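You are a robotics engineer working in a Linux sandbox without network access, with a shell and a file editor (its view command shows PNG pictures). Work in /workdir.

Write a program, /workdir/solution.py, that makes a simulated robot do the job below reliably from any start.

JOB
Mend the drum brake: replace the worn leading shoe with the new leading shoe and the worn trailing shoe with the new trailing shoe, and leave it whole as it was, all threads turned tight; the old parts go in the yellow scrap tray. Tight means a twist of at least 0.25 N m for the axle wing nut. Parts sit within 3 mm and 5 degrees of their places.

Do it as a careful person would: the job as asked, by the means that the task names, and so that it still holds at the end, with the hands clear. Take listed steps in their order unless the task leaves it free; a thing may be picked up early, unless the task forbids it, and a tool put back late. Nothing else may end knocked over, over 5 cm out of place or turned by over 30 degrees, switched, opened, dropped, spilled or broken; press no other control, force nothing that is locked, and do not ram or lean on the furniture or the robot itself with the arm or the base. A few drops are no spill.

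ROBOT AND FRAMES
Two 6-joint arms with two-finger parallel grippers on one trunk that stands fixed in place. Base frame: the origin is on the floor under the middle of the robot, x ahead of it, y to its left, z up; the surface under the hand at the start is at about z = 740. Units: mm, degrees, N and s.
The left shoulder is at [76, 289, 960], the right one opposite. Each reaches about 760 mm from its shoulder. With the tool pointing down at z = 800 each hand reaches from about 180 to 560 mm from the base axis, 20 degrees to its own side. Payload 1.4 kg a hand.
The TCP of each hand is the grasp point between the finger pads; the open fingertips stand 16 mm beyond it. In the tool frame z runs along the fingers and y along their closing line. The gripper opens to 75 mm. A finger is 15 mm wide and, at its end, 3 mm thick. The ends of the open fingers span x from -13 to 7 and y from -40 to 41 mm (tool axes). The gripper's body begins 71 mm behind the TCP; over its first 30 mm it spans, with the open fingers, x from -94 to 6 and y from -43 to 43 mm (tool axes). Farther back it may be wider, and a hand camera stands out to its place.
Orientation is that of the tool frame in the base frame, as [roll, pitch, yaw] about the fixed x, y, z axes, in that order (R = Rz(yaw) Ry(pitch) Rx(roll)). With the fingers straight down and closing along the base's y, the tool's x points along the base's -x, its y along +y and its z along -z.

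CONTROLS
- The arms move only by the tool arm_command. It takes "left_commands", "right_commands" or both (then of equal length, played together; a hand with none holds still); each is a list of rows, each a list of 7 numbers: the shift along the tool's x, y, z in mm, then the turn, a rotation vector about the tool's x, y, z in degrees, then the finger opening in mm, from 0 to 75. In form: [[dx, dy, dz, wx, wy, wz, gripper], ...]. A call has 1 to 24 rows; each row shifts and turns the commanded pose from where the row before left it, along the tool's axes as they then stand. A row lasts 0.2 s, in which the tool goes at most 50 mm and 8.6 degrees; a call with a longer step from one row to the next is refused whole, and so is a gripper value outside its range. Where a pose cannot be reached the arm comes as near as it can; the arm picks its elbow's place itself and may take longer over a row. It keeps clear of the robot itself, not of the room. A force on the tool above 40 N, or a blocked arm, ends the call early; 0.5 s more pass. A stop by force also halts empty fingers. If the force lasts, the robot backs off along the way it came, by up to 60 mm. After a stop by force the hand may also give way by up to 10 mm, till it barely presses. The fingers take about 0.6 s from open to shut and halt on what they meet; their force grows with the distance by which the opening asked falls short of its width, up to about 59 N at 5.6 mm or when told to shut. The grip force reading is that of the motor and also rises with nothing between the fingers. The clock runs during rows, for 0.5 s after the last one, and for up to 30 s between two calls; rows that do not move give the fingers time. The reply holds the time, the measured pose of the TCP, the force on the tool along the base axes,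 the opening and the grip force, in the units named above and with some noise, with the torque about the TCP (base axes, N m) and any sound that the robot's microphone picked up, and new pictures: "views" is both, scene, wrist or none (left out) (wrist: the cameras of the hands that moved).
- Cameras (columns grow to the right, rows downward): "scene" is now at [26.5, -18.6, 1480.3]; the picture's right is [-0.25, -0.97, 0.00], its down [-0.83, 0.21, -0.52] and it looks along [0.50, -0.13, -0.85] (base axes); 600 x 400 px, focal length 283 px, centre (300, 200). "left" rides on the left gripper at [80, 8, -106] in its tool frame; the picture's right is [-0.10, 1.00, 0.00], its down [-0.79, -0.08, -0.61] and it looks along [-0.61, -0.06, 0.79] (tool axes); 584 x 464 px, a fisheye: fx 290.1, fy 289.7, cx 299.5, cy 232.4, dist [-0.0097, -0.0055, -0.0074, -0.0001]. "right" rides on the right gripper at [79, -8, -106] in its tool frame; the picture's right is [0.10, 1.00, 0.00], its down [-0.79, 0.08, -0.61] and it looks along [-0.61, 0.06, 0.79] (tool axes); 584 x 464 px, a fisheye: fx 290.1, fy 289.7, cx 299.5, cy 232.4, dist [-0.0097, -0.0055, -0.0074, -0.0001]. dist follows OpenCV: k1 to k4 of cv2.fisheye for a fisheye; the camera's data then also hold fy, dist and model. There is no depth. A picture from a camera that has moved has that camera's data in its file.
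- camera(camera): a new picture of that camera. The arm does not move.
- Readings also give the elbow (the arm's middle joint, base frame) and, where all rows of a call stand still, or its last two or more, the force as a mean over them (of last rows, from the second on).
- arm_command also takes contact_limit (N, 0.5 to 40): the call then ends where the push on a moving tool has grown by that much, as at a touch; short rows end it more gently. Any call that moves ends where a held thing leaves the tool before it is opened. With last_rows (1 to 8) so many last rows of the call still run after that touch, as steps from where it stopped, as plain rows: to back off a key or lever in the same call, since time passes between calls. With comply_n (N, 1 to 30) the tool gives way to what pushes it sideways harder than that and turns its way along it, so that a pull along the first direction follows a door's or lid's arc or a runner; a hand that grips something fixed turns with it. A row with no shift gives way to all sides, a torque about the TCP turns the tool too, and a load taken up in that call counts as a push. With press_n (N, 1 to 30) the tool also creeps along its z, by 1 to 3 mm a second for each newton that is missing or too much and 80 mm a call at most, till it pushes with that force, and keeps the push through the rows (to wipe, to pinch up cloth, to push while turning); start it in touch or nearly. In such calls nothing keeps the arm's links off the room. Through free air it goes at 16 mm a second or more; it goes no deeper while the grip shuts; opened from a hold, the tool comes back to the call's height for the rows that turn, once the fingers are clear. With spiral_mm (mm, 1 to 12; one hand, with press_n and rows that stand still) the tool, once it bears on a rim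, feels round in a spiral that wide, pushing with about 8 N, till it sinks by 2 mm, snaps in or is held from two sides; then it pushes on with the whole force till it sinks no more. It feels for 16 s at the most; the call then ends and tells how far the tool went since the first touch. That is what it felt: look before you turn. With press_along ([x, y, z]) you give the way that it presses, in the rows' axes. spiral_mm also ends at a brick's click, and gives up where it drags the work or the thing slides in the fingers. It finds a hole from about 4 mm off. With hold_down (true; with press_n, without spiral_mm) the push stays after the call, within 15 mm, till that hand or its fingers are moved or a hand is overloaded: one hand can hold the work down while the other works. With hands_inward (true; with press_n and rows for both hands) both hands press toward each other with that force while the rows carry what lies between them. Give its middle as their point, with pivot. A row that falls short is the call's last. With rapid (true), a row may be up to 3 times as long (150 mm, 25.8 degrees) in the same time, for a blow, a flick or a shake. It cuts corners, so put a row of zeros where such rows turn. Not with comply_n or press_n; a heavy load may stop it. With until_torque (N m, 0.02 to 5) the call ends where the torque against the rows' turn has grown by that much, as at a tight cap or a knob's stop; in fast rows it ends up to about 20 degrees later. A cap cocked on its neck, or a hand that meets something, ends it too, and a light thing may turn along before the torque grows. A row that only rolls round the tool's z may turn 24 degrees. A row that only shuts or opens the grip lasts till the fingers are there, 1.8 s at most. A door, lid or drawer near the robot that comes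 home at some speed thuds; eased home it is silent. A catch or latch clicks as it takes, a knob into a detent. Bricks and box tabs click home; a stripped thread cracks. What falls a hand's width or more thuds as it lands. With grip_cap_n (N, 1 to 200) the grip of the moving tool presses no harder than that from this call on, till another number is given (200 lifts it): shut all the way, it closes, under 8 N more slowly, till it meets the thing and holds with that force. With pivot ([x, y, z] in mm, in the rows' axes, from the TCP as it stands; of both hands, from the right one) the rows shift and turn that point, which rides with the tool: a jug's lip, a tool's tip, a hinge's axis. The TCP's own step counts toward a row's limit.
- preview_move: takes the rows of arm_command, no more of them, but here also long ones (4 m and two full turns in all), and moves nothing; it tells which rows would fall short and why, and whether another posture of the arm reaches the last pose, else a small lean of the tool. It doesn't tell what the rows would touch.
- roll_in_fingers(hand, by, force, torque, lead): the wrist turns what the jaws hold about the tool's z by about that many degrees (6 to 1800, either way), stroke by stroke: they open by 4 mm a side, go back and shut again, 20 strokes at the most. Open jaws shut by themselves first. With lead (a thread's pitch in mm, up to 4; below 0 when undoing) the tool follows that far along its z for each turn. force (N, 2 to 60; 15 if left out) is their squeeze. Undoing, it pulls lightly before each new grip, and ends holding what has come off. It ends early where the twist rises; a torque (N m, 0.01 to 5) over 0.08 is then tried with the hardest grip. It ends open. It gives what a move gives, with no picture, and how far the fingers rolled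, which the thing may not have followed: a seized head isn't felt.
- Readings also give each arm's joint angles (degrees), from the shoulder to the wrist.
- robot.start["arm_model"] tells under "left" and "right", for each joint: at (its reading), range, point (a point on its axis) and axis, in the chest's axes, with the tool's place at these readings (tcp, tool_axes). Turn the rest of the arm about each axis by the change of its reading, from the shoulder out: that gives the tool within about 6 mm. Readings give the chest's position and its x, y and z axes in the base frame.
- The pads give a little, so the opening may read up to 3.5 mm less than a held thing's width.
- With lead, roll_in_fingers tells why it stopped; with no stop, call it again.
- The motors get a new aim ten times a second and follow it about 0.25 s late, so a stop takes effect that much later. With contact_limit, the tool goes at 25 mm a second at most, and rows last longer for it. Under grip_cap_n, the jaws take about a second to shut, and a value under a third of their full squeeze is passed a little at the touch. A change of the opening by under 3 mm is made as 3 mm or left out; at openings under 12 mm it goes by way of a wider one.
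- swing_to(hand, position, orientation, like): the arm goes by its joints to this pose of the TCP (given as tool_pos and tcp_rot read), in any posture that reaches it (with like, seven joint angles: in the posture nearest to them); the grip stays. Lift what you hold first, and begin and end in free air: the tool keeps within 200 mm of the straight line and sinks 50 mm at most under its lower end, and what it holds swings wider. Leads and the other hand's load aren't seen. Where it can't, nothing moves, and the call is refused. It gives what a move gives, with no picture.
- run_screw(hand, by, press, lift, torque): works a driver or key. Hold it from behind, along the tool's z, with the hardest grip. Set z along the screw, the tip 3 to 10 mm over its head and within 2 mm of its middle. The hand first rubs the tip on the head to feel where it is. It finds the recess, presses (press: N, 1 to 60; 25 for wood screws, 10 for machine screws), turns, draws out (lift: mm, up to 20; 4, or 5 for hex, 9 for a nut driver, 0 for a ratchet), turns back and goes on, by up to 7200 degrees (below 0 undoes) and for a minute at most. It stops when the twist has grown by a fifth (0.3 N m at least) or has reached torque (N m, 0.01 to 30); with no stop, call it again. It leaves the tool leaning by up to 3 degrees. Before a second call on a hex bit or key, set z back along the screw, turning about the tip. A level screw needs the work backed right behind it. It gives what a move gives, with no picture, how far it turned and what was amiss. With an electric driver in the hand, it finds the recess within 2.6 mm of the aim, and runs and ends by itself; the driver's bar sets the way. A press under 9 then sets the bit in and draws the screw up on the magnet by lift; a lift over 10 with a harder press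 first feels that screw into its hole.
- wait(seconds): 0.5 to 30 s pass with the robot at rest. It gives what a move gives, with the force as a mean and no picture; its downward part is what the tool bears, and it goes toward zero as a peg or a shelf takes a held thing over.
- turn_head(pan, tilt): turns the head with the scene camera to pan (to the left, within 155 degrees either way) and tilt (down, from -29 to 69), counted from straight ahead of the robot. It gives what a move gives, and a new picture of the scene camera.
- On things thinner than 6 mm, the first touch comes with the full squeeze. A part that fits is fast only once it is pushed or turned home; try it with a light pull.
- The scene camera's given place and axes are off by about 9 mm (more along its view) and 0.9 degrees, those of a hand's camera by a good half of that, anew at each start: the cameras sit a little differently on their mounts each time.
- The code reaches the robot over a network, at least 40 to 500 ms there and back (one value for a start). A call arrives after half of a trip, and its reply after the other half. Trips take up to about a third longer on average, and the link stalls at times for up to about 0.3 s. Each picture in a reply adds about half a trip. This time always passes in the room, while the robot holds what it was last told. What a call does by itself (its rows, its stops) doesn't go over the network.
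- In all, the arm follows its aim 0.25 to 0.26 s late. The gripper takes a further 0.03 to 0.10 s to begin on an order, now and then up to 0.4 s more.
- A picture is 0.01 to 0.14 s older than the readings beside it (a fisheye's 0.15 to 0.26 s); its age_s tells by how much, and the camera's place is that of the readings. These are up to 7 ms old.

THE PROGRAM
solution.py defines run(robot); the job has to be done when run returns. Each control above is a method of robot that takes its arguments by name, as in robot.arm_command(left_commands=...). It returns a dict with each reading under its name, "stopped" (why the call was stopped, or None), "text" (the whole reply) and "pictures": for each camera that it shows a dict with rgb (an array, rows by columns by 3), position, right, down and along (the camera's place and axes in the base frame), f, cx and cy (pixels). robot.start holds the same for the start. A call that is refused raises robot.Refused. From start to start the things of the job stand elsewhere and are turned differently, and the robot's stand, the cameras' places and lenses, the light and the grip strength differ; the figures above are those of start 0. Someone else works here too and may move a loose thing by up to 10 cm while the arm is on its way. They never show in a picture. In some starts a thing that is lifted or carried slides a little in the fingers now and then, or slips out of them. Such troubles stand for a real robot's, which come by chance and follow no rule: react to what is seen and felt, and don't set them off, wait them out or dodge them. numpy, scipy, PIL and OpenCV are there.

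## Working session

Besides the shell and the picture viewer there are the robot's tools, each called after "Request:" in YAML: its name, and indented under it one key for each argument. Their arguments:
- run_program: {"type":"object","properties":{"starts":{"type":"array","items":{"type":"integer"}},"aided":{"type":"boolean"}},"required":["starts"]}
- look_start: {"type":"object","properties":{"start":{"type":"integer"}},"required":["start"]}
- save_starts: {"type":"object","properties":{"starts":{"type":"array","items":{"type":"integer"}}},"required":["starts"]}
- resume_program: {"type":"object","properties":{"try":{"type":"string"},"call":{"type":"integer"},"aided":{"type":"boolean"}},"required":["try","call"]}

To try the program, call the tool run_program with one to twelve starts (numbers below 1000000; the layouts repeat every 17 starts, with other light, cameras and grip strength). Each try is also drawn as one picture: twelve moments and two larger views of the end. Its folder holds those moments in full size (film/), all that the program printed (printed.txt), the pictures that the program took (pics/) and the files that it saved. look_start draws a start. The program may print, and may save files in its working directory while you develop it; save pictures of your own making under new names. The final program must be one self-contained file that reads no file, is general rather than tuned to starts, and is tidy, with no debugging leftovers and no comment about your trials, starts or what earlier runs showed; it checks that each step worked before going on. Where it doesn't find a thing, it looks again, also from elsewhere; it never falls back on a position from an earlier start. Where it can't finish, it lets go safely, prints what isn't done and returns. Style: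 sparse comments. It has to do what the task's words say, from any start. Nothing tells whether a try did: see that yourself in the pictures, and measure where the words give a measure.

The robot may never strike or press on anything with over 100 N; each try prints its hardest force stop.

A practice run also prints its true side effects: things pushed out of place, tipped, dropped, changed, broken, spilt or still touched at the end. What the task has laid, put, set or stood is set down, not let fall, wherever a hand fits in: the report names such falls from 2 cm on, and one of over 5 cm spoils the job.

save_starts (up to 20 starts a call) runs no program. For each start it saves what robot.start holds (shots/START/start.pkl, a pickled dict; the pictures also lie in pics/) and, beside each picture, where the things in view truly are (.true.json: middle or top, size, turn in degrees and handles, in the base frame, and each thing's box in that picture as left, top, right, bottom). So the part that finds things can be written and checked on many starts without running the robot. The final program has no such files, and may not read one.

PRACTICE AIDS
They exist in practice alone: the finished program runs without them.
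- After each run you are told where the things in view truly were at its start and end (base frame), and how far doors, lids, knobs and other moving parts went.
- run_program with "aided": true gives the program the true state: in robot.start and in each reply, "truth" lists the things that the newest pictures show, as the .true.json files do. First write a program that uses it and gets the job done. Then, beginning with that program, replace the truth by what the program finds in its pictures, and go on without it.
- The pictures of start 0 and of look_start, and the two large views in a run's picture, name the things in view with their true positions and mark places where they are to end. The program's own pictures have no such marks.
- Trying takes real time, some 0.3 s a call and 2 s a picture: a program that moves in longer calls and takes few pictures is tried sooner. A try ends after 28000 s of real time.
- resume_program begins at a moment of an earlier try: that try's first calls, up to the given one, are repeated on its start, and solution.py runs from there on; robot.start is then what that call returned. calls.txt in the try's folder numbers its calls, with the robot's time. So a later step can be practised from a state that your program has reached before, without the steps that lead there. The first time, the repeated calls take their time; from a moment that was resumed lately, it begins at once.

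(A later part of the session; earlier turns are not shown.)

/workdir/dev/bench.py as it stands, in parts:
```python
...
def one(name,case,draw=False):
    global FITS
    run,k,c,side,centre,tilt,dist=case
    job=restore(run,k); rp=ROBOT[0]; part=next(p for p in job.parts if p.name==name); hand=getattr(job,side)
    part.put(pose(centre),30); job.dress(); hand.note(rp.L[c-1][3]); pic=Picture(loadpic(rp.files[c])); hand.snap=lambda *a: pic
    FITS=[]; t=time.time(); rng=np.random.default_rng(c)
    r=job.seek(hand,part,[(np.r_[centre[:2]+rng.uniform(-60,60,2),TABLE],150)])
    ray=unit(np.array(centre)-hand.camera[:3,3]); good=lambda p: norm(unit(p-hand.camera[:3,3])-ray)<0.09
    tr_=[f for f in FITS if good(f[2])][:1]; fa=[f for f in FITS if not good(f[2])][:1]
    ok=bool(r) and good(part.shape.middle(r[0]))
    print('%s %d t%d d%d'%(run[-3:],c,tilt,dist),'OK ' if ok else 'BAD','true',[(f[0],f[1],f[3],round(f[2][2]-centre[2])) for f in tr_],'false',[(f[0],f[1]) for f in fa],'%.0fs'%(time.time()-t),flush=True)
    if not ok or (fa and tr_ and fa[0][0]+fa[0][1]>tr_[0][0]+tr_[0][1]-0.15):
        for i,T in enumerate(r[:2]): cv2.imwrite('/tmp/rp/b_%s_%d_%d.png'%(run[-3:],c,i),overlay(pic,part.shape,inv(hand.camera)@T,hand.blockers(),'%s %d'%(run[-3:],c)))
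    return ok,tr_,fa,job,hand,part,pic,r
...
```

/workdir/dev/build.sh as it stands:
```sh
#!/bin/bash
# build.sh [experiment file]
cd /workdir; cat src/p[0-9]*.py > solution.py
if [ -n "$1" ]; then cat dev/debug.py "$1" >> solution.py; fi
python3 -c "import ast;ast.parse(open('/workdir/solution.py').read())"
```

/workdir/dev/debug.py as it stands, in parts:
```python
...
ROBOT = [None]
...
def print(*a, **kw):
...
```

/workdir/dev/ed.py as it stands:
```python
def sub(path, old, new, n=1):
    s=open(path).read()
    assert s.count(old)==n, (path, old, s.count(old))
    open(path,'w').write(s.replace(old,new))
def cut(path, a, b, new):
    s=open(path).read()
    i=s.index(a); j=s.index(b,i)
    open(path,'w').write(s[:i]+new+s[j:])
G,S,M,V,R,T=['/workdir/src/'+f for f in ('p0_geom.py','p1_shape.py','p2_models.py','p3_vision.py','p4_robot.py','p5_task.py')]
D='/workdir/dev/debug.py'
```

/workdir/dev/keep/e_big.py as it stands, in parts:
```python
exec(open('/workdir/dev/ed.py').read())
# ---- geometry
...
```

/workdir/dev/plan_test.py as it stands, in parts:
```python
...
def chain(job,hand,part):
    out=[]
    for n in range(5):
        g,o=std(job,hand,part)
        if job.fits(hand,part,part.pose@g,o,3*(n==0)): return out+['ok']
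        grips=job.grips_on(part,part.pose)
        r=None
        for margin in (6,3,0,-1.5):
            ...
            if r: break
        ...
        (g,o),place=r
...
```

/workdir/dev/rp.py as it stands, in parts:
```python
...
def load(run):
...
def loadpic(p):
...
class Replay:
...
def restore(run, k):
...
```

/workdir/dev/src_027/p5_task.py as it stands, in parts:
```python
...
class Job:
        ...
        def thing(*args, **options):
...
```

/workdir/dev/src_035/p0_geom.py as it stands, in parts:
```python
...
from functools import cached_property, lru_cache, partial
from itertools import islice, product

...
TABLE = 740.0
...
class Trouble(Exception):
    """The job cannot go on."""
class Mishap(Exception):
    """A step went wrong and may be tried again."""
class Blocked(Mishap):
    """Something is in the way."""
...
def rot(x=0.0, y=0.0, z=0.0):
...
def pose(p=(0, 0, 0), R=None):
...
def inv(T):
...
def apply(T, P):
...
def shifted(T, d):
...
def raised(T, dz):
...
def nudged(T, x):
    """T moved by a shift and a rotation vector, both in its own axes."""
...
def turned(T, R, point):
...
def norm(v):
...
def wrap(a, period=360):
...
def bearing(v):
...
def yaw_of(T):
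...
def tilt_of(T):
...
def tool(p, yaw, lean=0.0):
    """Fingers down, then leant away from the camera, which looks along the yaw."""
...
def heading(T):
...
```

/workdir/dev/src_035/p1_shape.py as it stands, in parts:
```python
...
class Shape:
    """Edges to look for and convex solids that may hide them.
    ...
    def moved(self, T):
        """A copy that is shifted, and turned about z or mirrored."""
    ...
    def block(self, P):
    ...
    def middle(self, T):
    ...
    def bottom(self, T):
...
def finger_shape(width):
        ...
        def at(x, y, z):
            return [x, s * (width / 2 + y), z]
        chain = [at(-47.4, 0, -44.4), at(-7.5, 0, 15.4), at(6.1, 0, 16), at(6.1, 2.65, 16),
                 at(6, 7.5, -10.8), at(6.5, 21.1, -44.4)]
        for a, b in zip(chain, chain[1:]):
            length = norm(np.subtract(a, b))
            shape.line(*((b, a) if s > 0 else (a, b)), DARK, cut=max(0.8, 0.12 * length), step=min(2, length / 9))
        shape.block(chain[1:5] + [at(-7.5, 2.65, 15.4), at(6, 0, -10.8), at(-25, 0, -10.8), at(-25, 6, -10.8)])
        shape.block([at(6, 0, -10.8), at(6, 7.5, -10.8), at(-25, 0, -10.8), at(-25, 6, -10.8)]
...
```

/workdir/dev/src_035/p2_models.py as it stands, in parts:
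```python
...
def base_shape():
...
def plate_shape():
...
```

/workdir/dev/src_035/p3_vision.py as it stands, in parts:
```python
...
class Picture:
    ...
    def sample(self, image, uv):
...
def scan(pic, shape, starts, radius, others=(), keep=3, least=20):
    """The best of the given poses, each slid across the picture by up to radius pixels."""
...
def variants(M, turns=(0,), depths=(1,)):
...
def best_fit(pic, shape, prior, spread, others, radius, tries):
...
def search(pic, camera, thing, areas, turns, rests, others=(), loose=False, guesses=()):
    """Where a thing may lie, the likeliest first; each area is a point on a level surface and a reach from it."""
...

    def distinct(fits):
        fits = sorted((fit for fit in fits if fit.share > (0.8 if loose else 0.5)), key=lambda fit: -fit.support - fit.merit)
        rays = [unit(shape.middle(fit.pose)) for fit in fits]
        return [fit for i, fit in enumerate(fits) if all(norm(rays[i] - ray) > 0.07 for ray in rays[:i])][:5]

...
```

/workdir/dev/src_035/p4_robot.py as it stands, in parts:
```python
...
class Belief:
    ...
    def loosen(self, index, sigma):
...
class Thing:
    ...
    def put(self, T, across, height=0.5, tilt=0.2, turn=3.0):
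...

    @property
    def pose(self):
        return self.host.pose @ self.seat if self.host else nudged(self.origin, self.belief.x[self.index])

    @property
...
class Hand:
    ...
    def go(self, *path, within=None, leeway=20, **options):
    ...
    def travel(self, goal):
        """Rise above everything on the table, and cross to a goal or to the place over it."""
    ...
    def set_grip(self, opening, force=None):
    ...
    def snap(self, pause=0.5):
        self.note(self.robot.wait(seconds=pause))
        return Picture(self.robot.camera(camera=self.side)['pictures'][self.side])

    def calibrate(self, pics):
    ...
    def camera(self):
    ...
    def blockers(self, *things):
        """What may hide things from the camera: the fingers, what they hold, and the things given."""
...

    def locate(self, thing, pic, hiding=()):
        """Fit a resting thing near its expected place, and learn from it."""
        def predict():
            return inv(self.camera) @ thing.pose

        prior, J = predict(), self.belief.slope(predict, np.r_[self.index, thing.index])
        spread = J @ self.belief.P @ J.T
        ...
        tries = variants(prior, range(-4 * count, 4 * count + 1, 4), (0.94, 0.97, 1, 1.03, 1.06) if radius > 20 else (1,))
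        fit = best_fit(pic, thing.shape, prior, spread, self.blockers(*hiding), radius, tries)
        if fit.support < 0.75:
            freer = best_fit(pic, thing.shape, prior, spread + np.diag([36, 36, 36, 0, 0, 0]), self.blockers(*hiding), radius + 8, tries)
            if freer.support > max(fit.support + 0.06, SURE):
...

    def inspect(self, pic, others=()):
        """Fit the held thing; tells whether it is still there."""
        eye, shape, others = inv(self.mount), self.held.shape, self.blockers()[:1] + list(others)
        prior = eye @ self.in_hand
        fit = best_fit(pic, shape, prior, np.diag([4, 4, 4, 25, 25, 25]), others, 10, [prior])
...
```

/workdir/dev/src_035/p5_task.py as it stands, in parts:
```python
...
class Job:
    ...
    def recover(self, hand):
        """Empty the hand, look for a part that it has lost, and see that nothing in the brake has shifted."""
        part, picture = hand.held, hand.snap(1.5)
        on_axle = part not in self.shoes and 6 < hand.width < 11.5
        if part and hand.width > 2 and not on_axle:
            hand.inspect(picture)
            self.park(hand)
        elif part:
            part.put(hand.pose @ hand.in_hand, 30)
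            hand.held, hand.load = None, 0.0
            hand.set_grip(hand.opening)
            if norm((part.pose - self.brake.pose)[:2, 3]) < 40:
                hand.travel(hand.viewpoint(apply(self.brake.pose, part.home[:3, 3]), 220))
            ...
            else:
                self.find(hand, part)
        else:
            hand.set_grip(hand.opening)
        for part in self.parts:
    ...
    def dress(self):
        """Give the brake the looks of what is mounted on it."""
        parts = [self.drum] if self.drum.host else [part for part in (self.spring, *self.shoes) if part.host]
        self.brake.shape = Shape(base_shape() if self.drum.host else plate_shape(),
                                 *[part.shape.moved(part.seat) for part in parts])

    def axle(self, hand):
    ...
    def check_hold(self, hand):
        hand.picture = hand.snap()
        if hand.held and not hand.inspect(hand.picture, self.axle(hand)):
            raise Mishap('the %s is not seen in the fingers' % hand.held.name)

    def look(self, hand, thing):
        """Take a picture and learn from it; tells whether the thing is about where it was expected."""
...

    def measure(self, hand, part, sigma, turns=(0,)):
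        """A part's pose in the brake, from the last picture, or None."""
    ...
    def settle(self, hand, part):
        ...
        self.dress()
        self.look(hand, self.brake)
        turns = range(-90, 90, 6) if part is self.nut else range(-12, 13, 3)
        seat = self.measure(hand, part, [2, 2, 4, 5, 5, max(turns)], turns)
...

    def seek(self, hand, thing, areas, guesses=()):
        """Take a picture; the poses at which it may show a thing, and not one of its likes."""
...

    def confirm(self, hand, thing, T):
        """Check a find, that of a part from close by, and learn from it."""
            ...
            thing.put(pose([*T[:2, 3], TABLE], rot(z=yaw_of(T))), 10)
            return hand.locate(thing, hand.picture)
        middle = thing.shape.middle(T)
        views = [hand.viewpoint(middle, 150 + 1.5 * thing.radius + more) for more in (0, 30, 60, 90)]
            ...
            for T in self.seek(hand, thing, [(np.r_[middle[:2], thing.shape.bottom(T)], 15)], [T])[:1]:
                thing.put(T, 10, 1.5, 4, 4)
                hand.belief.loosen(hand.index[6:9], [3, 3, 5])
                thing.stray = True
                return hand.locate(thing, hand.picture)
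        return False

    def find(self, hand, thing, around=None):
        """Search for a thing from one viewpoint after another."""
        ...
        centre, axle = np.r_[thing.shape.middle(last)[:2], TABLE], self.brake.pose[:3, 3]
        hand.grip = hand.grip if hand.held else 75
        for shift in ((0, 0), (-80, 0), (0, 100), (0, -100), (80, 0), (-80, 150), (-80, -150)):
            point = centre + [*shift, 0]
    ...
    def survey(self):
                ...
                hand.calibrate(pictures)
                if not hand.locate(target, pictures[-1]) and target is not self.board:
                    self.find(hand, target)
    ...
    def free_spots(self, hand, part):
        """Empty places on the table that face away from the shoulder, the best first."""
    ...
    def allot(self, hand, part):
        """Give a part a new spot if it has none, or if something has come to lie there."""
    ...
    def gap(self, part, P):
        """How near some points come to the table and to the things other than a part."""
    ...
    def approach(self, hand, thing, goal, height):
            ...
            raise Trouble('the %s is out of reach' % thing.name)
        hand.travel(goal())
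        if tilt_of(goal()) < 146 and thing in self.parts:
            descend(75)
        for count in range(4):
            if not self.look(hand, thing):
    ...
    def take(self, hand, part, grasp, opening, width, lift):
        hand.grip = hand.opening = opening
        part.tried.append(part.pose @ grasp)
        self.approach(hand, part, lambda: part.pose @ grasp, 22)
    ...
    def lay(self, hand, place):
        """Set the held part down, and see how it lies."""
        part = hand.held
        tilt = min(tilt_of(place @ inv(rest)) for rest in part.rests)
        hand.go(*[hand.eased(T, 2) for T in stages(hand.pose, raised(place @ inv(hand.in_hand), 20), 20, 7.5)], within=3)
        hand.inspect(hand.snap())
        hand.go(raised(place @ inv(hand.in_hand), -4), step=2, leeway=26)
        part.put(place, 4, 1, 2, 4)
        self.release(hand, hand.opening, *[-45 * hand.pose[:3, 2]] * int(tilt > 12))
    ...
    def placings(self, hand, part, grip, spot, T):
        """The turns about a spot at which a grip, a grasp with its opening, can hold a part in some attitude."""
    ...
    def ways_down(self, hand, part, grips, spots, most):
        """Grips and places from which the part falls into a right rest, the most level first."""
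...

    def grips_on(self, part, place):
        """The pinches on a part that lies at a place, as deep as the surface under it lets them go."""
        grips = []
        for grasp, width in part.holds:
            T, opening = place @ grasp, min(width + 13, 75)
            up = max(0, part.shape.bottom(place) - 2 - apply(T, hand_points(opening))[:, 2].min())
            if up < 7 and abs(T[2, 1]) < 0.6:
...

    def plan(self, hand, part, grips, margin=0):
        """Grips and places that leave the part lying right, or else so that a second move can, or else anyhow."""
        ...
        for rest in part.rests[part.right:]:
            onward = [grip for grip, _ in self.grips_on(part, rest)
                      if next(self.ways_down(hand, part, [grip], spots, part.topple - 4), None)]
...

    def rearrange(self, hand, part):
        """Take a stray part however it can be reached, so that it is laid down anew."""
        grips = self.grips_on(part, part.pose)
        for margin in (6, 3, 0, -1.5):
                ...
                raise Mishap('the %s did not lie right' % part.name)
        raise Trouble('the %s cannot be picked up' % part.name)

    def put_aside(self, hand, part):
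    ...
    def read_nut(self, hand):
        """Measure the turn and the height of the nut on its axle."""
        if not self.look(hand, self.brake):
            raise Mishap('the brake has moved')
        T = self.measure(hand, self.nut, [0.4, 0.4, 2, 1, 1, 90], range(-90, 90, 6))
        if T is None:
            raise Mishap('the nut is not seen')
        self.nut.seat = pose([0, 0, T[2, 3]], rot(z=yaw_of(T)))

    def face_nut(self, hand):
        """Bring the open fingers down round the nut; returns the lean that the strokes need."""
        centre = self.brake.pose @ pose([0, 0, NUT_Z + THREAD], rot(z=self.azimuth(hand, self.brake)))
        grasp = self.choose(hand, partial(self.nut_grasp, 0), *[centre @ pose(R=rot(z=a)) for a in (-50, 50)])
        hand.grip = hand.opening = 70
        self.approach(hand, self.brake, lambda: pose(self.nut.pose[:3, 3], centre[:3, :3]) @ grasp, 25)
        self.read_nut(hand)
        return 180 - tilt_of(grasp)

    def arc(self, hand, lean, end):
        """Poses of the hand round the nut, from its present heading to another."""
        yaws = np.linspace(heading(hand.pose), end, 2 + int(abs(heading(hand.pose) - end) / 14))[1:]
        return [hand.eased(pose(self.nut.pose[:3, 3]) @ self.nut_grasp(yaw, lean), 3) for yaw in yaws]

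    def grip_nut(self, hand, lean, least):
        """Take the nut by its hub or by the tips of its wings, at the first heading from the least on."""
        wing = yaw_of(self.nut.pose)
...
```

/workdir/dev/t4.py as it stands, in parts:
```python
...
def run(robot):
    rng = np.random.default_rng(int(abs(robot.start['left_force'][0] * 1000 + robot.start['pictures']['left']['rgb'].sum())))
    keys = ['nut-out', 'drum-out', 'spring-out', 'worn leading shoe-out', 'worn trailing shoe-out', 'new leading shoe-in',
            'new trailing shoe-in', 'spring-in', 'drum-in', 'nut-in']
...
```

```bash
cd /workdir && cat > dev/flip.py <<'EOF'
exec(open('/workdir/dev/rp.py').read())
def note(*a): pass
rng=np.random.default_rng(0)
rows=[]
runs=sorted(r for r in os.listdir('/workdir/runs') if int(r[:3]) in (30,31,32,33,35) and glob.glob('/workdir/runs/%s/st01_*'%r))[int(sys.argv[1])::2]
for run in runs:
    rp=Replay(run,0); sts=sorted((int(f[:-4].split('_')[-1]),int(f.split('/st')[-1][:2])) for f in glob.glob('/workdir/runs/%s/st[0-9]*'%run)); mine=[]
    for c,f in rp.files.items():
        _,n,k,r=rp.L[c]
        if n!='camera' or c<sts[0][0]: continue
        t=next((t for t in r.get('truth',[]) if t['name']=='red horseshoe spring'),None)
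        if not t or t['foot_top_z'][0]>745: continue
        d=json.load(open(f[:-4]+'.json')); v=np.array(t['centre'])-d['position']
        if not 150<norm(v)<270 or v@d['along']/norm(v)<0.8: continue
        if v@d['down']/norm(v)>0.1 and abs(v@d['right'])/norm(v)<0.55: continue
        mine.append((max(k for a,k in sts if a<=c),c,k['camera'],t,norm(v),np.degrees(np.arccos(-v[2]/norm(v)))))
    for k,c,side,t,dist,ang in mine[:7]:
        job=restore(run,k); R=ROBOT[0]; hand=getattr(job,side); hand.note(R.L[c-1][3]); pic=Picture(loadpic(R.files[c]),True)
        part=job.spring; out=[]
        for rest in part.rests:
            eye=inv(hand.camera); best=None
            starts=[eye@pose([*t['centre'][:2],TABLE],rot(z=a))@rest for a in range(0,360,6)]
            for M in scan(pic,part.shape,starts,40,hand.blockers(),3):
                f=best_fit(pic,part.shape,M,np.diag([100,100,100,25,25,64]),hand.blockers(),8,variants(M,range(-6,7,3),(0.97,1,1.03)))
                if best is None or f.support>best.support: best=f
            out.append(best)
        if any(o is None for o in out): continue
        if t['tilt']>90: out=out[::-1]
        T=[hand.camera@o.pose for o in out]
        rel=wrap(bearing(T[0][:2,0])-bearing(np.array(t['centre'])-hand.camera[:3,3]))
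        print(run[-3:],c,'t%d d%d a%d rel%d'%(t['tilt'],dist,ang,rel),' '.join('%.2f/%.2f/t%d'%(o.support,o.merit,tilt_of(P)) for o,P in zip(out,T)),'BAD' if out[1].support+out[1].merit>out[0].support+out[0].merit-0.03 else '',flush=True)
EOF
export OMP_NUM_THREADS=1 OPENBLAS_NUM_THREADS=1; (python3 dev/flip.py 0 > /tmp/a.txt 2>&1 & python3 dev/flip.py 1 > /tmp/b.txt 2>&1; wait); cat /tmp/a.txt /tmp/b.txt | wc -l; cat /tmp/a.txt /tmp/b.txt | sort -t a -k2 | head -120
```

```text
77
302 266 t12 d266 a12 rel24 0.97/0.94/t13 0.78/0.69/t172 
316 446 t12 d268 a19 rel118 0.86/0.87/t11 0.92/0.92/t174 BAD
316 421 t12 d207 a22 rel51 0.87/0.81/t12 0.88/0.87/t169 BAD
206 374 t12 d266 a23 rel-1 0.98/0.93/t12 0.82/0.76/t169 
319 599 t12 d262 a23 rel0 1.00/0.97/t12 0.85/0.81/t169 
318 240 t12 d204 a23 rel1 1.00/0.97/t12 0.88/0.82/t168 
316 450 t12 d207 a23 rel132 0.90/0.89/t10 0.93/0.89/t173 BAD
321 489 t12 d268 a24 rel-3 1.00/0.97/t11 0.86/0.82/t169 
321 511 t12 d206 a24 rel-4 0.99/0.95/t11 0.88/0.85/t169 
319 540 t12 d261 a24 rel0 1.00/0.97/t11 0.85/0.81/t169 
217 427 t12 d267 a24 rel1 0.99/0.95/t12 0.85/0.83/t170 
318 435 t12 d268 a24 rel2 0.97/0.88/t12 0.85/0.80/t169 
301 446 t12 d268 a24 rel4 1.00/0.97/t12 0.86/0.79/t169 
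320 533 t12 d266 a25 rel-4 0.95/0.84/t12 0.82/0.80/t170 
220 423 t12 d217 a25 rel-41 0.98/0.93/t11 0.90/0.85/t169 
218 392 t12 d267 a25 rel2 0.98/0.93/t12 0.84/0.82/t170 
311 536 t12 d198 a26 rel156 0.91/0.87/t12 0.96/0.92/t174 BAD
212 240 t12 d170 a28 rel7 0.99/0.98/t12 0.85/0.73/t168 
301 219 t12 d162 a30 rel3 1.00/0.98/t12 0.87/0.72/t167 
315 258 t12 d164 a30 rel7 1.00/0.98/t12 0.85/0.72/t167 
316 246 t12 d164 a31 rel-2 0.98/0.96/t12 0.85/0.70/t167 
311 280 t12 d165 a31 rel0 0.99/0.96/t11 0.85/0.76/t168 
214 220 t12 d166 a31 rel3 1.00/0.98/t12 0.84/0.70/t167 
322 246 t12 d168 a31 rel5 0.98/0.96/t12 0.85/0.73/t168 
206 225 t12 d160 a32 rel-2 0.99/0.96/t11 0.85/0.68/t168 
319 264 t12 d162 a32 rel-4 0.96/0.88/t11 0.85/0.69/t168 
211 223 t12 d165 a32 rel-5 0.95/0.87/t11 0.82/0.66/t168 
217 267 t12 d159 a32 rel0 0.95/0.89/t11 0.85/0.70/t168 
311 251 t12 d166 a32 rel0 0.98/0.95/t12 0.85/0.71/t168 
311 466 t12 d165 a32 rel0 1.00/0.98/t11 0.85/0.68/t168 
318 232 t12 d150 a32 rel2 0.95/0.87/t12 0.83/0.65/t168 
305 231 t12 d172 a32 rel3 0.96/0.89/t11 0.85/0.67/t168 
216 214 t12 d164 a32 rel5 0.98/0.94/t12 0.86/0.70/t167 
307 231 t12 d166 a32 rel5 0.98/0.96/t11 0.84/0.70/t168 
315 243 t12 d164 a32 rel5 0.99/0.95/t12 0.85/0.68/t167 
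209 215 t12 d164 a32 rel5 0.99/0.95/t12 0.85/0.70/t168 
315 237 t12 d165 a32 rel5 1.00/0.98/t12 0.85/0.70/t167 
321 281 t12 d161 a33 rel-1 0.98/0.93/t11 0.85/0.71/t168 
306 226 t12 d164 a33 rel-2 0.97/0.93/t12 0.85/0.70/t168 
317 235 t12 d166 a33 rel1 1.00/0.98/t12 0.85/0.68/t167 
317 238 t12 d165 a33 rel2 0.98/0.95/t12 0.84/0.69/t167 
302 228 t12 d162 a34 rel-10 0.96/0.91/t11 0.85/0.68/t168 
303 226 t12 d161 a34 rel-2 0.99/0.96/t12 0.84/0.68/t168 
219 223 t12 d161 a34 rel-3 1.00/0.98/t12 0.85/0.67/t168 
316 433 t12 d174 a34 rel0 0.82/0.74/t12 0.76/0.61/t167 
218 228 t12 d162 a34 rel1 0.93/0.84/t11 0.85/0.70/t168 
220 244 t12 d174 a34 rel2 0.99/0.95/t11 0.85/0.71/t168 
304 224 t12 d163 a35 rel-3 0.98/0.93/t12 0.85/0.70/t168 
320 239 t12 d164 a35 rel-5 0.94/0.85/t11 0.84/0.70/t168 
212 396 t12 d181 a35 rel6 0.99/0.96/t12 0.83/0.63/t168 
316 395 t12 d177 a37 rel0 0.99/0.96/t12 0.84/0.63/t167 
319 602 t12 d174 a37 rel0 0.99/0.96/t12 0.84/0.67/t167 
214 380 t12 d178 a37 rel3 0.99/0.96/t12 0.83/0.61/t167 
217 430 t12 d172 a37 rel4 0.89/0.80/t11 0.82/0.68/t168 
322 500 t12 d182 a37 rel5 0.98/0.94/t12 0.82/0.60/t167 
307 420 t12 d180 a37 rel5 0.99/0.96/t12 0.82/0.63/t167 
206 377 t12 d175 a38 rel-1 0.97/0.90/t12 0.82/0.67/t168 
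319 596 t12 d154 a38 rel-1 0.98/0.91/t12 0.85/0.67/t168 
306 399 t12 d179 a38 rel-2 0.98/0.94/t12 0.82/0.64/t168 
211 381 t12 d177 a38 rel-7 0.99/0.95/t12 0.84/0.66/t167 
319 543 t12 d175 a38 rel0 0.99/0.95/t12 0.81/0.59/t168 
318 440 t12 d175 a38 rel2 0.98/0.94/t12 0.81/0.59/t167 
209 366 t12 d177 a38 rel4 0.99/0.96/t12 0.84/0.68/t167 
301 450 t12 d177 a38 rel4 1.00/0.98/t12 0.83/0.64/t167 
216 369 t12 d177 a38 rel4 1.00/0.98/t12 0.84/0.63/t167 
315 396 t12 d181 a38 rel5 0.99/0.97/t12 0.84/0.61/t167 
315 428 t12 d180 a38 rel6 0.98/0.94/t12 0.84/0.65/t167 
315 398 t12 d181 a38 rel7 0.99/0.96/t12 0.85/0.65/t167 
219 370 t12 d176 a39 rel-3 1.00/0.98/t12 0.83/0.59/t167 
220 403 t12 d189 a39 rel2 0.98/0.93/t12 0.83/0.58/t168 
305 381 t12 d186 a39 rel3 0.96/0.91/t12 0.81/0.59/t168 
321 492 t12 d176 a40 rel-1 0.99/0.96/t12 0.83/0.62/t167 
321 523 t12 d177 a40 rel-2 0.99/0.96/t12 0.82/0.56/t168 
320 536 t12 d174 a40 rel-3 0.98/0.93/t12 0.83/0.60/t167 
218 395 t12 d174 a40 rel1 0.97/0.89/t12 0.83/0.63/t167 
220 431 t12 d191 a42 rel1 0.95/0.90/t10 0.79/0.68/t170 
316 417 t12 d265 a7 rel22 0.88/0.91/t13 0.79/0.82/t171 
```

```bash
cd /workdir && cat > /tmp/e.py <<'EOF'
exec(open('/workdir/dev/ed.py').read())
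# world-aligned errors of things
sub(R, """        return self.host.pose @ self.seat if self.host else nudged(self.origin, self.belief.x[self.index])
""", """        if self.host:
            return self.host.pose @ self.seat
        error = self.belief.x[self.index]
        return shifted(turned(self.origin, rot(*error[3:]), self.shape.middle(self.origin) * (self.lever or 0) + self.origin[:3, 3] * (not self.lever)), error[:3])
""")
cut(R, "        if self.host:\n            return self.host.pose @ self.seat\n", "\n    @property\n    def middle", """        if self.host:
            return self.host.pose @ self.seat
        error = self.belief.x[self.index]
        return pose(self.origin[:3, 3] + error[:3], rot(*error[3:]) @ self.origin[:3, :3])
""")
sub(R, """    def locate(self, thing, pic, hiding=()):
        \"\"\"Fit a resting thing near its expected place, and learn from it.\"\"\"
        def predict():
            return inv(self.camera) @ thing.pose

""", """    def locate(self, thing, hiding=(), shape=None):
        \"\"\"Fit a resting thing near its expected place in the last picture, and learn from it.\"\"\"
        def predict():
            return inv(self.camera) @ thing.pose

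        pic, shape, others = self.picture, shape or thing.shape, self.blockers(*hiding)
""")
sub(R, "fit = best_fit(pic, thing.shape, prior, spread, self.blockers(*hiding), radius, tries)", "fit = best_fit(pic, shape, prior, spread, others, radius, tries)")
sub(R, "freer = best_fit(pic, thing.shape, prior, spread + np.diag([36, 36, 36, 0, 0, 0]), self.blockers(*hiding), radius + 8, tries)", "freer = best_fit(pic, shape, prior, spread + np.diag([36, 36, 36, 0, 0, 0]), others, radius + 8, tries)")
sub(R, """        return Picture(self.robot.camera(camera=self.side)['pictures'][self.side])
""", """        self.picture = Picture(self.robot.camera(camera=self.side)['pictures'][self.side])
        return self.picture
""")
sub(R, """    def inspect(self, pic, others=()):
        \"\"\"Fit the held thing; tells whether it is still there.\"\"\"
        eye, shape, others = inv(self.mount), self.held.shape, self.blockers()[:1] + list(others)
""", """    def inspect(self, others=()):
        \"\"\"Fit the held thing in the last picture; tells whether it is still there.\"\"\"
        pic, eye, shape, others = self.picture, inv(self.mount), self.held.shape, self.blockers()[:1] + list(others)
""")

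# recovery
sub(T, """        part, picture = hand.held, hand.snap(1.5)
        on_axle = part not in self.shoes and 6 < hand.width < 11.5
        if part and hand.width > 2 and not on_axle:
            hand.inspect(picture)
""", """        part = hand.held
        hand.snap(1.5)
        on_axle = part not in self.shoes and 6 < hand.width < 11.5
        if part and hand.width > 2 and not on_axle:
            hand.inspect()
""")
sub(T, """            hand.held, hand.load = None, 0.0
            hand.set_grip(hand.opening)
            if norm(""", """            hand.held, hand.load = None, 0.0
            hand.set_grip(hand.width + 12)
            if norm(""")
sub(T, """        self.brake.shape = Shape(base_shape() if self.drum.host else plate_shape(),
                                 *[part.shape.moved(part.seat) for part in parts])
""", """        self.bare = base_shape() if self.drum.host else plate_shape()
        self.brake.shape = Shape(self.bare, *[part.shape.moved(part.seat) for part in parts])
""")
sub(T, """        hand.picture = hand.snap()
        if hand.held and not hand.inspect(hand.picture, self.axle(hand)):
""", """        hand.snap()
        if hand.held and not hand.inspect(self.axle(hand)):
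""")
cut(T, "    def look(self, hand, thing):", "    def measure(", '''    def see(self, hand, thing):
        """Learn from the last picture; tells whether the thing is about where it was expected."""
        litter, mounted = self.litter(), [part for part in self.parts if part.host]
        hiding = litter + [self.nut] * (self.nut in mounted)
        if thing is self.brake or thing in mounted:
            return hand.locate(self.brake, hiding) or hand.locate(self.brake, litter + mounted, self.bare)
        if thing in litter:
            self.see(hand, self.brake)
            return hand.locate(thing, [self.brake])
        return hand.locate(thing, hiding)

    def look(self, hand, thing):
        self.check_hold(hand)
        return self.see(hand, thing)

''')
cut(T, "        self.look(hand, self.brake)\n        turns = range(-90, 90, 6) if part", "    def seek(", '''        if not self.look(hand, self.brake):
            self.find(hand, self.brake)
        turns = range(-90, 90, 6) if part is self.nut else range(-12, 13, 3)
        seat = self.measure(hand, part, [2, 2, 4, 5, 5, max(turns)], turns)
        note('seat', seat)
        if seat is not None:
            sight = (inv(self.brake.pose) @ hand.camera - seat)[:3, 3]
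            part.seat = shifted(seat, sight / sight[2] * np.clip((part.home - seat)[2, 3], 0, 3 * (part is not self.nut)))
        if seat is None or part.misfit > (3 if len(part.tried) < 2 else 1):
            part.put(part.pose, 30)
        elif part.seated and part is not self.nut:
            part.seat = pose([*part.seat[:2, 3], part.home[2, 3]], rot(z=yaw_of(seat)))
        self.dress()
        if not part.host:
            self.find(hand, part)

    def grounded(self, hand, part, T):
        """A pose moved along the line of sight onto what lies under it; None where it cannot be."""
        sight, steps = hand.camera[:3, 3] - part.shape.middle(T), np.linspace(-0.12, 0.12, 49)
        free = np.array([self.gap(part, apply(T, part.shape.points) + d * sight) > -0.7 for d in steps])
        return shifted(T, min(steps[1:][free[1:] & ~free[:-1]], key=abs, default=0) * sight) if free.any() else None

''')
cut(T, "        hand.picture = hand.snap()\n        found = search(", "    def confirm(", '''        found = search(hand.snap(), hand.camera, thing, areas, turns, thing.rests[:1 if fresh else None], hand.blockers(),
                       thing in self.parts and not fresh, guesses)
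        if thing not in self.parts:
            return found
        for shoe in self.shoes if thing in self.shoes else ():
            if shoe is not thing and (shoe.host or shoe.origin is not None):
                found = [T for T in found if norm(d := thing.shape.middle(T) - shoe.middle) > 24 or d[2] > 12]
        found = [self.grounded(hand, thing, T) for T in found if not fresh or tilt_of(T) < 30]
        return [T for T in found if T is not None]

''')
sub(T, """            return hand.locate(thing, hand.picture)
        middle""", """            hand.belief.loosen(hand.index[6:9], [3, 3, 3])
            return self.see(hand, thing)
        middle""")
sub(T, """                thing.put(T, 10, 1.5, 4, 4)
                hand.belief.loosen(hand.index[6:9], [3, 3, 5])
                thing.stray = True
                return hand.locate(thing, hand.picture)
""", """                thing.put(T, 10, 1.5 if thing.shape.bottom(T) < TABLE + 11 else 6, 4, 4)
                hand.belief.loosen(hand.index[6:9], [3, 3, 5])
                thing.stray = True
                return self.see(hand, thing)
""")
sub(T, "        hand.grip = hand.grip if hand.held else 75\n", "")
sub(T, "if not hand.locate(target, pictures[-1]) and", "if not hand.locate(target) and")
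sub(T, """        hand.travel(goal())
        if tilt_of(goal()) < 146""", """        hand.travel(goal())
        if not hand.held and hand.grip != hand.opening:
            hand.set_grip(hand.opening)
        if tilt_of(goal()) < 146""")
sub(T, "        hand.grip = hand.opening = opening\n", "        hand.opening = opening\n")
sub(T, "        hand.grip = hand.opening = 70\n", "        hand.opening = 70\n")
sub(T, "        hand.inspect(hand.snap())\n", "        hand.snap()\n        hand.inspect()\n")
sub(T, """    def grips_on(self, part, place):
        \"\"\"The pinches on a part that lies at a place, as deep as the surface under it lets them go.\"\"\"
        grips = []
""", """    def grips_on(self, part, place, floor):
        \"\"\"The pinches on a part that lies at a place, as deep as the surface under it lets them go.\"\"\"
        grips, floor = [], max(floor, part.shape.bottom(place))
""")
sub(T, "up = max(0, part.shape.bottom(place) - 2 - apply", "up = max(0, floor - 2 - apply")
sub(T, "self.grips_on(part, rest)", "self.grips_on(part, rest, 0)")
sub(T, "self.grips_on(part, part.pose)", "self.grips_on(part, part.pose, TABLE)")
cut(T, "    def plan(self", "    def rearrange(", '''    def spots(self, hand, part):
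        self.allot(hand, part)
        return [part.spot, *islice(self.free_spots(hand, part), 0, 60, 8)]

    def plan(self, hand, part, grips, margin=0):
        """Grips and places that leave the part lying right, or else so that a second move can, or else in any rest."""
        spots, others = self.spots(hand, part), []
        yield from self.ways_down(hand, part, grips, spots, part.topple - margin)
        for rest in part.rests[part.right:]:
            onward = [grip for grip, _ in self.grips_on(part, rest, 0)
                      if next(self.ways_down(hand, part, [grip], spots, part.topple - 4), None)]
            stops = []
            for spot, grip in product(spots[1:] + spots[:1], grips):
                for place in self.placings(hand, part, grip, spot, rest):
                    stops.append((grip, place))
                    if any(self.fits(hand, part, raised(place @ grasp, -1), opening + 4) for grasp, opening in onward):
                        yield grip, place
            others += random.sample(stops, len(stops))
        yield from others

    def park(self, hand):
        """Lay the held part aside, at worst just as it hangs in the fingers."""
        part, grip, hanging = hand.held, (inv(hand.in_hand), hand.opening), tool([0, 0, 0], 0, 10) @ hand.in_hand
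        hanging = shifted(hanging, [*-part.shape.middle(hanging)[:2], max(17, -part.shape.bottom(hanging))])
        try:
            for place in chain((place for _, place in self.plan(hand, part, [grip])),
                               *[self.placings(hand, part, grip, spot, hanging) for spot in self.spots(hand, part)]):
                note('place', round(tilt_of(place)), part.shape.middle(place), round(180 - tilt_of(place @ grip[0])), round(heading(place @ grip[0])))
                hand.travel(place @ grip[0])
                return self.lay(hand, place)
            raise Blocked('the %s cannot be laid down' % part.name)
        except Blocked:
            self.blocked, part.spot = part.spot[:3, 3], None
            raise

''')
sub(T, """        raise Trouble('the %s cannot be picked up' % part.name)
""", """        self.find(hand, part)
        raise Mishap('the %s cannot be picked up' % part.name)
""")
sub(G, "from itertools import islice, product", "from itertools import chain, islice, product")
s=open(S).read(); s=s.replace("        chain = [at(","        rim = [at(").replace("zip(chain, chain[1:])","zip(rim, rim[1:])").replace("shape.block(chain[1:5]","shape.block(rim[1:5]").replace("                 at(6, 7.5, -10.8), at(6.5, 21.1","               at(6, 7.5, -10.8), at(6.5, 21.1"); open(S,'w').write(s)

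# the rests as a prior between twins
sub(V, """    def distinct(fits):
        fits = sorted((fit for fit in fits if fit.share > (0.8 if loose else 0.5)), key=lambda fit: -fit.support - fit.merit)
""", """    def doubt(fit):
        T = camera @ fit.pose
        askew = min(7, *(tilt_of(T @ inv(rest)) for rest in thing.rests)) if shape.bottom(T) < TABLE + 22 else 7
        return 0.03 * askew * loose - fit.support - fit.merit

    def distinct(fits):
        fits = sorted((fit for fit in fits if fit.share > (0.8 if loose else 0.5)), key=doubt)
""")
EOF
python3 /tmp/e.py && grep -n "chain\|\.locate(\|\.inspect(\|snap(" src/*.py | cut -c1-170; python3 --version; sed -i 's/job.grips_on(part,part.pose)/job.grips_on(part,part.pose,TABLE)/' dev/plan_test.py; sed -i 's/hand.snap=lambda \*a: pic/hand.picture=pic; hand.snap=lambda *a: pic/' dev/bench.py
```

```text
src/p0_geom.py:5:from itertools import chain, islice, product
src/p4_robot.py:209:    def snap(self, pause=0.5):
src/p5_task.py:76:        hand.snap(1.5)
src/p5_task.py:79:            hand.inspect()
src/p5_task.py:134:        hand.snap()
src/p5_task.py:135:        if hand.held and not hand.inspect(self.axle(hand)):
src/p5_task.py:143:            return hand.locate(self.brake, hiding) or hand.locate(self.brake, litter + mounted, self.bare)
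src/p5_task.py:146:            return hand.locate(thing, [self.brake])
src/p5_task.py:147:        return hand.locate(thing, hiding)
src/p5_task.py:191:        found = search(hand.snap(), hand.camera, thing, areas, turns, thing.rests[:1 if fresh else None], hand.blockers(),
src/p5_task.py:257:                pictures.append(hand.snap())
src/p5_task.py:259:                if not hand.locate(target) and target is not self.board:
src/p5_task.py:402:        hand.snap()
src/p5_task.py:403:        hand.inspect()
src/p5_task.py:462:            for place in chain((place for _, place in self.plan(hand, part, [grip])),
Python 3.13.15
```

```bash
cd /workdir && dev/build.sh dev/t4.py && python3 -m pyflakes solution.py 2>&1 | head; cat > /tmp/t.py <<'EOF'
exec(open('/workdir/dev/rp.py').read())
for run,k,calls,name in (('035_start316','405',(417,421),'spring'),('035_start316','450',(446,450),'spring'),('035_start311','335',(344,347,350),'new leading shoe'),('035_start315','422',(431,435),'spring'),('035_start320','177',(183,187),'nut')):
    for c in calls:
        job=restore(run,k); rp=ROBOT[0]; hand=job.active; part=next(p for p in job.parts if p.name==name)
        t=[t for t in rp.L[c][3]['truth'] if name in t['name']][0]
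        hand.held=None; part.put(pose(t['centre']),30); job.dress(); hand.note(rp.L[c-1][3]); pic=Picture(loadpic(rp.files[c])); hand.picture=pic; hand.snap=lambda *a: pic
        r=job.seek(hand,part,[(np.r_[t['centre'][:2],t['foot_top_z'][0] if t['foot_top_z'][0]>750 else TABLE],60)])
        print(run,c,t['centre'],t['tilt'],[(part.shape.middle(T).round(),round(tilt_of(T))) for T in r])
EOF
python3 /tmp/t.py | grep -v search | cut -c1-260
```

```text
python3.13: No module named pyflakes
    fits [(0.88, 0.89, array([369., 126., 743.]), 13), (0.35, 0.13, array([402., 104., 750.]), 179)] @405
035_start316 417 [372.0, 133.0, 742.0] 12 [(array([369., 126., 741.]), 13)]
    fits [(0.88, 0.82, array([370., 126., 741.]), 13), (0.36, 0.16, array([399., 103., 748.]), 15), (0.35, 0.08, array([389.,  89., 744.]), 13), (0.32, 0.01, array([349., 163., 745.]), 176)] @405
035_start316 421 [372.0, 133.0, 742.0] 12 [(array([370., 126., 740.]), 13)]
    fits [(0.89, 0.9, array([365., 167., 738.]), 11), (0.41, 0.04, array([403., 181., 745.]), 11), (0.34, 0.04, array([324., 152., 753.]), 179)] @450
035_start316 446 [367.0, 176.0, 742.0] 12 [(array([364., 167., 741.]), 11)]
    fits [(0.89, 0.89, array([365., 168., 738.]), 11), (0.36, 0.08, array([324., 151., 751.]), 179), (0.38, 0.02, array([405., 180., 750.]), 178)] @450
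035_start316 450 [367.0, 176.0, 742.0] 12 [(array([364., 168., 741.]), 11)]
    fits [(0.84, 0.82, array([491.,  86., 804.]), 1), (0.59, 0.45, array([422.,  53., 813.]), 85), (0.45, 0.42, array([471.,  66., 807.]), 89), (0.38, 0.33, array([505.,  67., 813.]), 90)] @335
035_start311 344 [489.0, 95.0, 803.0] 0 [(array([491.,  86., 805.]), 1)]
    fits [(0.73, 0.65, array([489.,  87., 805.]), 179), (0.43, 0.41, array([474.,  88., 784.]), 168), (0.4, 0.38, array([431.,  58., 806.]), 88), (0.37, 0.37, array([473.,  21., 821.]), 97)] @335
035_start311 347 [489.0, 95.0, 803.0] 0 [(array([491.,  87., 802.]), 179)]
    fits [(0.88, 0.83, array([491.,  87., 803.]), 1), (0.31, 0.28, array([458.,  52., 807.]), 176), (0.31, 0.24, array([437.,  76., 811.]), 97)] @335
035_start311 350 [489.0, 95.0, 803.0] 0 [(array([491.,  87., 802.]), 1)]
    fits [(0.89, 0.76, array([529.,   1., 784.]), 4), (0.69, 0.45, array([512., -26., 806.]), 37), (0.48, 0.14, array([524.,  40., 776.]), 4), (0.34, 0.22, array([485.,  30., 780.]), 176), (0.32, 0.15, array([554.,  32., 783.]), 13)] @422
035_start315 431 [519.0, 4.0, 785.0] 0 [(array([524.,   4., 791.]), 4)]
    fits [(0.86, 0.74, array([529.,  -1., 783.]), 1), (0.49, 0.1, array([534.,  29., 769.]), 157), (0.41, 0.17, array([534., -45., 787.]), 164), (0.32, 0.18, array([552.,  32., 782.]), 14)] @422
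035_start315 435 [519.0, 4.0, 785.0] 0 [(array([528.,  -1., 784.]), 1)]
    fits [(0.8, 0.67, array([348., 215., 741.]), 129), (0.57, 0.4, array([437., 198., 752.]), 1), (0.46, 0.32, array([456., 267., 758.]), 179), (0.5, 0.4, array([362., 197., 744.]), 139), (0.39, 0.29, array([388., 158., 749.]), 87)] @177
035_start320 183 [361.0, 213.0, 748.0] 126 [(array([344., 215., 750.]), 129)]
    fits [(0.77, 0.65, array([349., 215., 739.]), 123), (0.58, 0.55, array([431., 202., 776.]), 85), (0.42, 0.35, array([361., 195., 744.]), 146), (0.42, 0.3, array([389., 156., 750.]), 84)] @177
035_start320 187 [361.0, 213.0, 748.0] 126 [(array([344., 216., 749.]), 123)]
```

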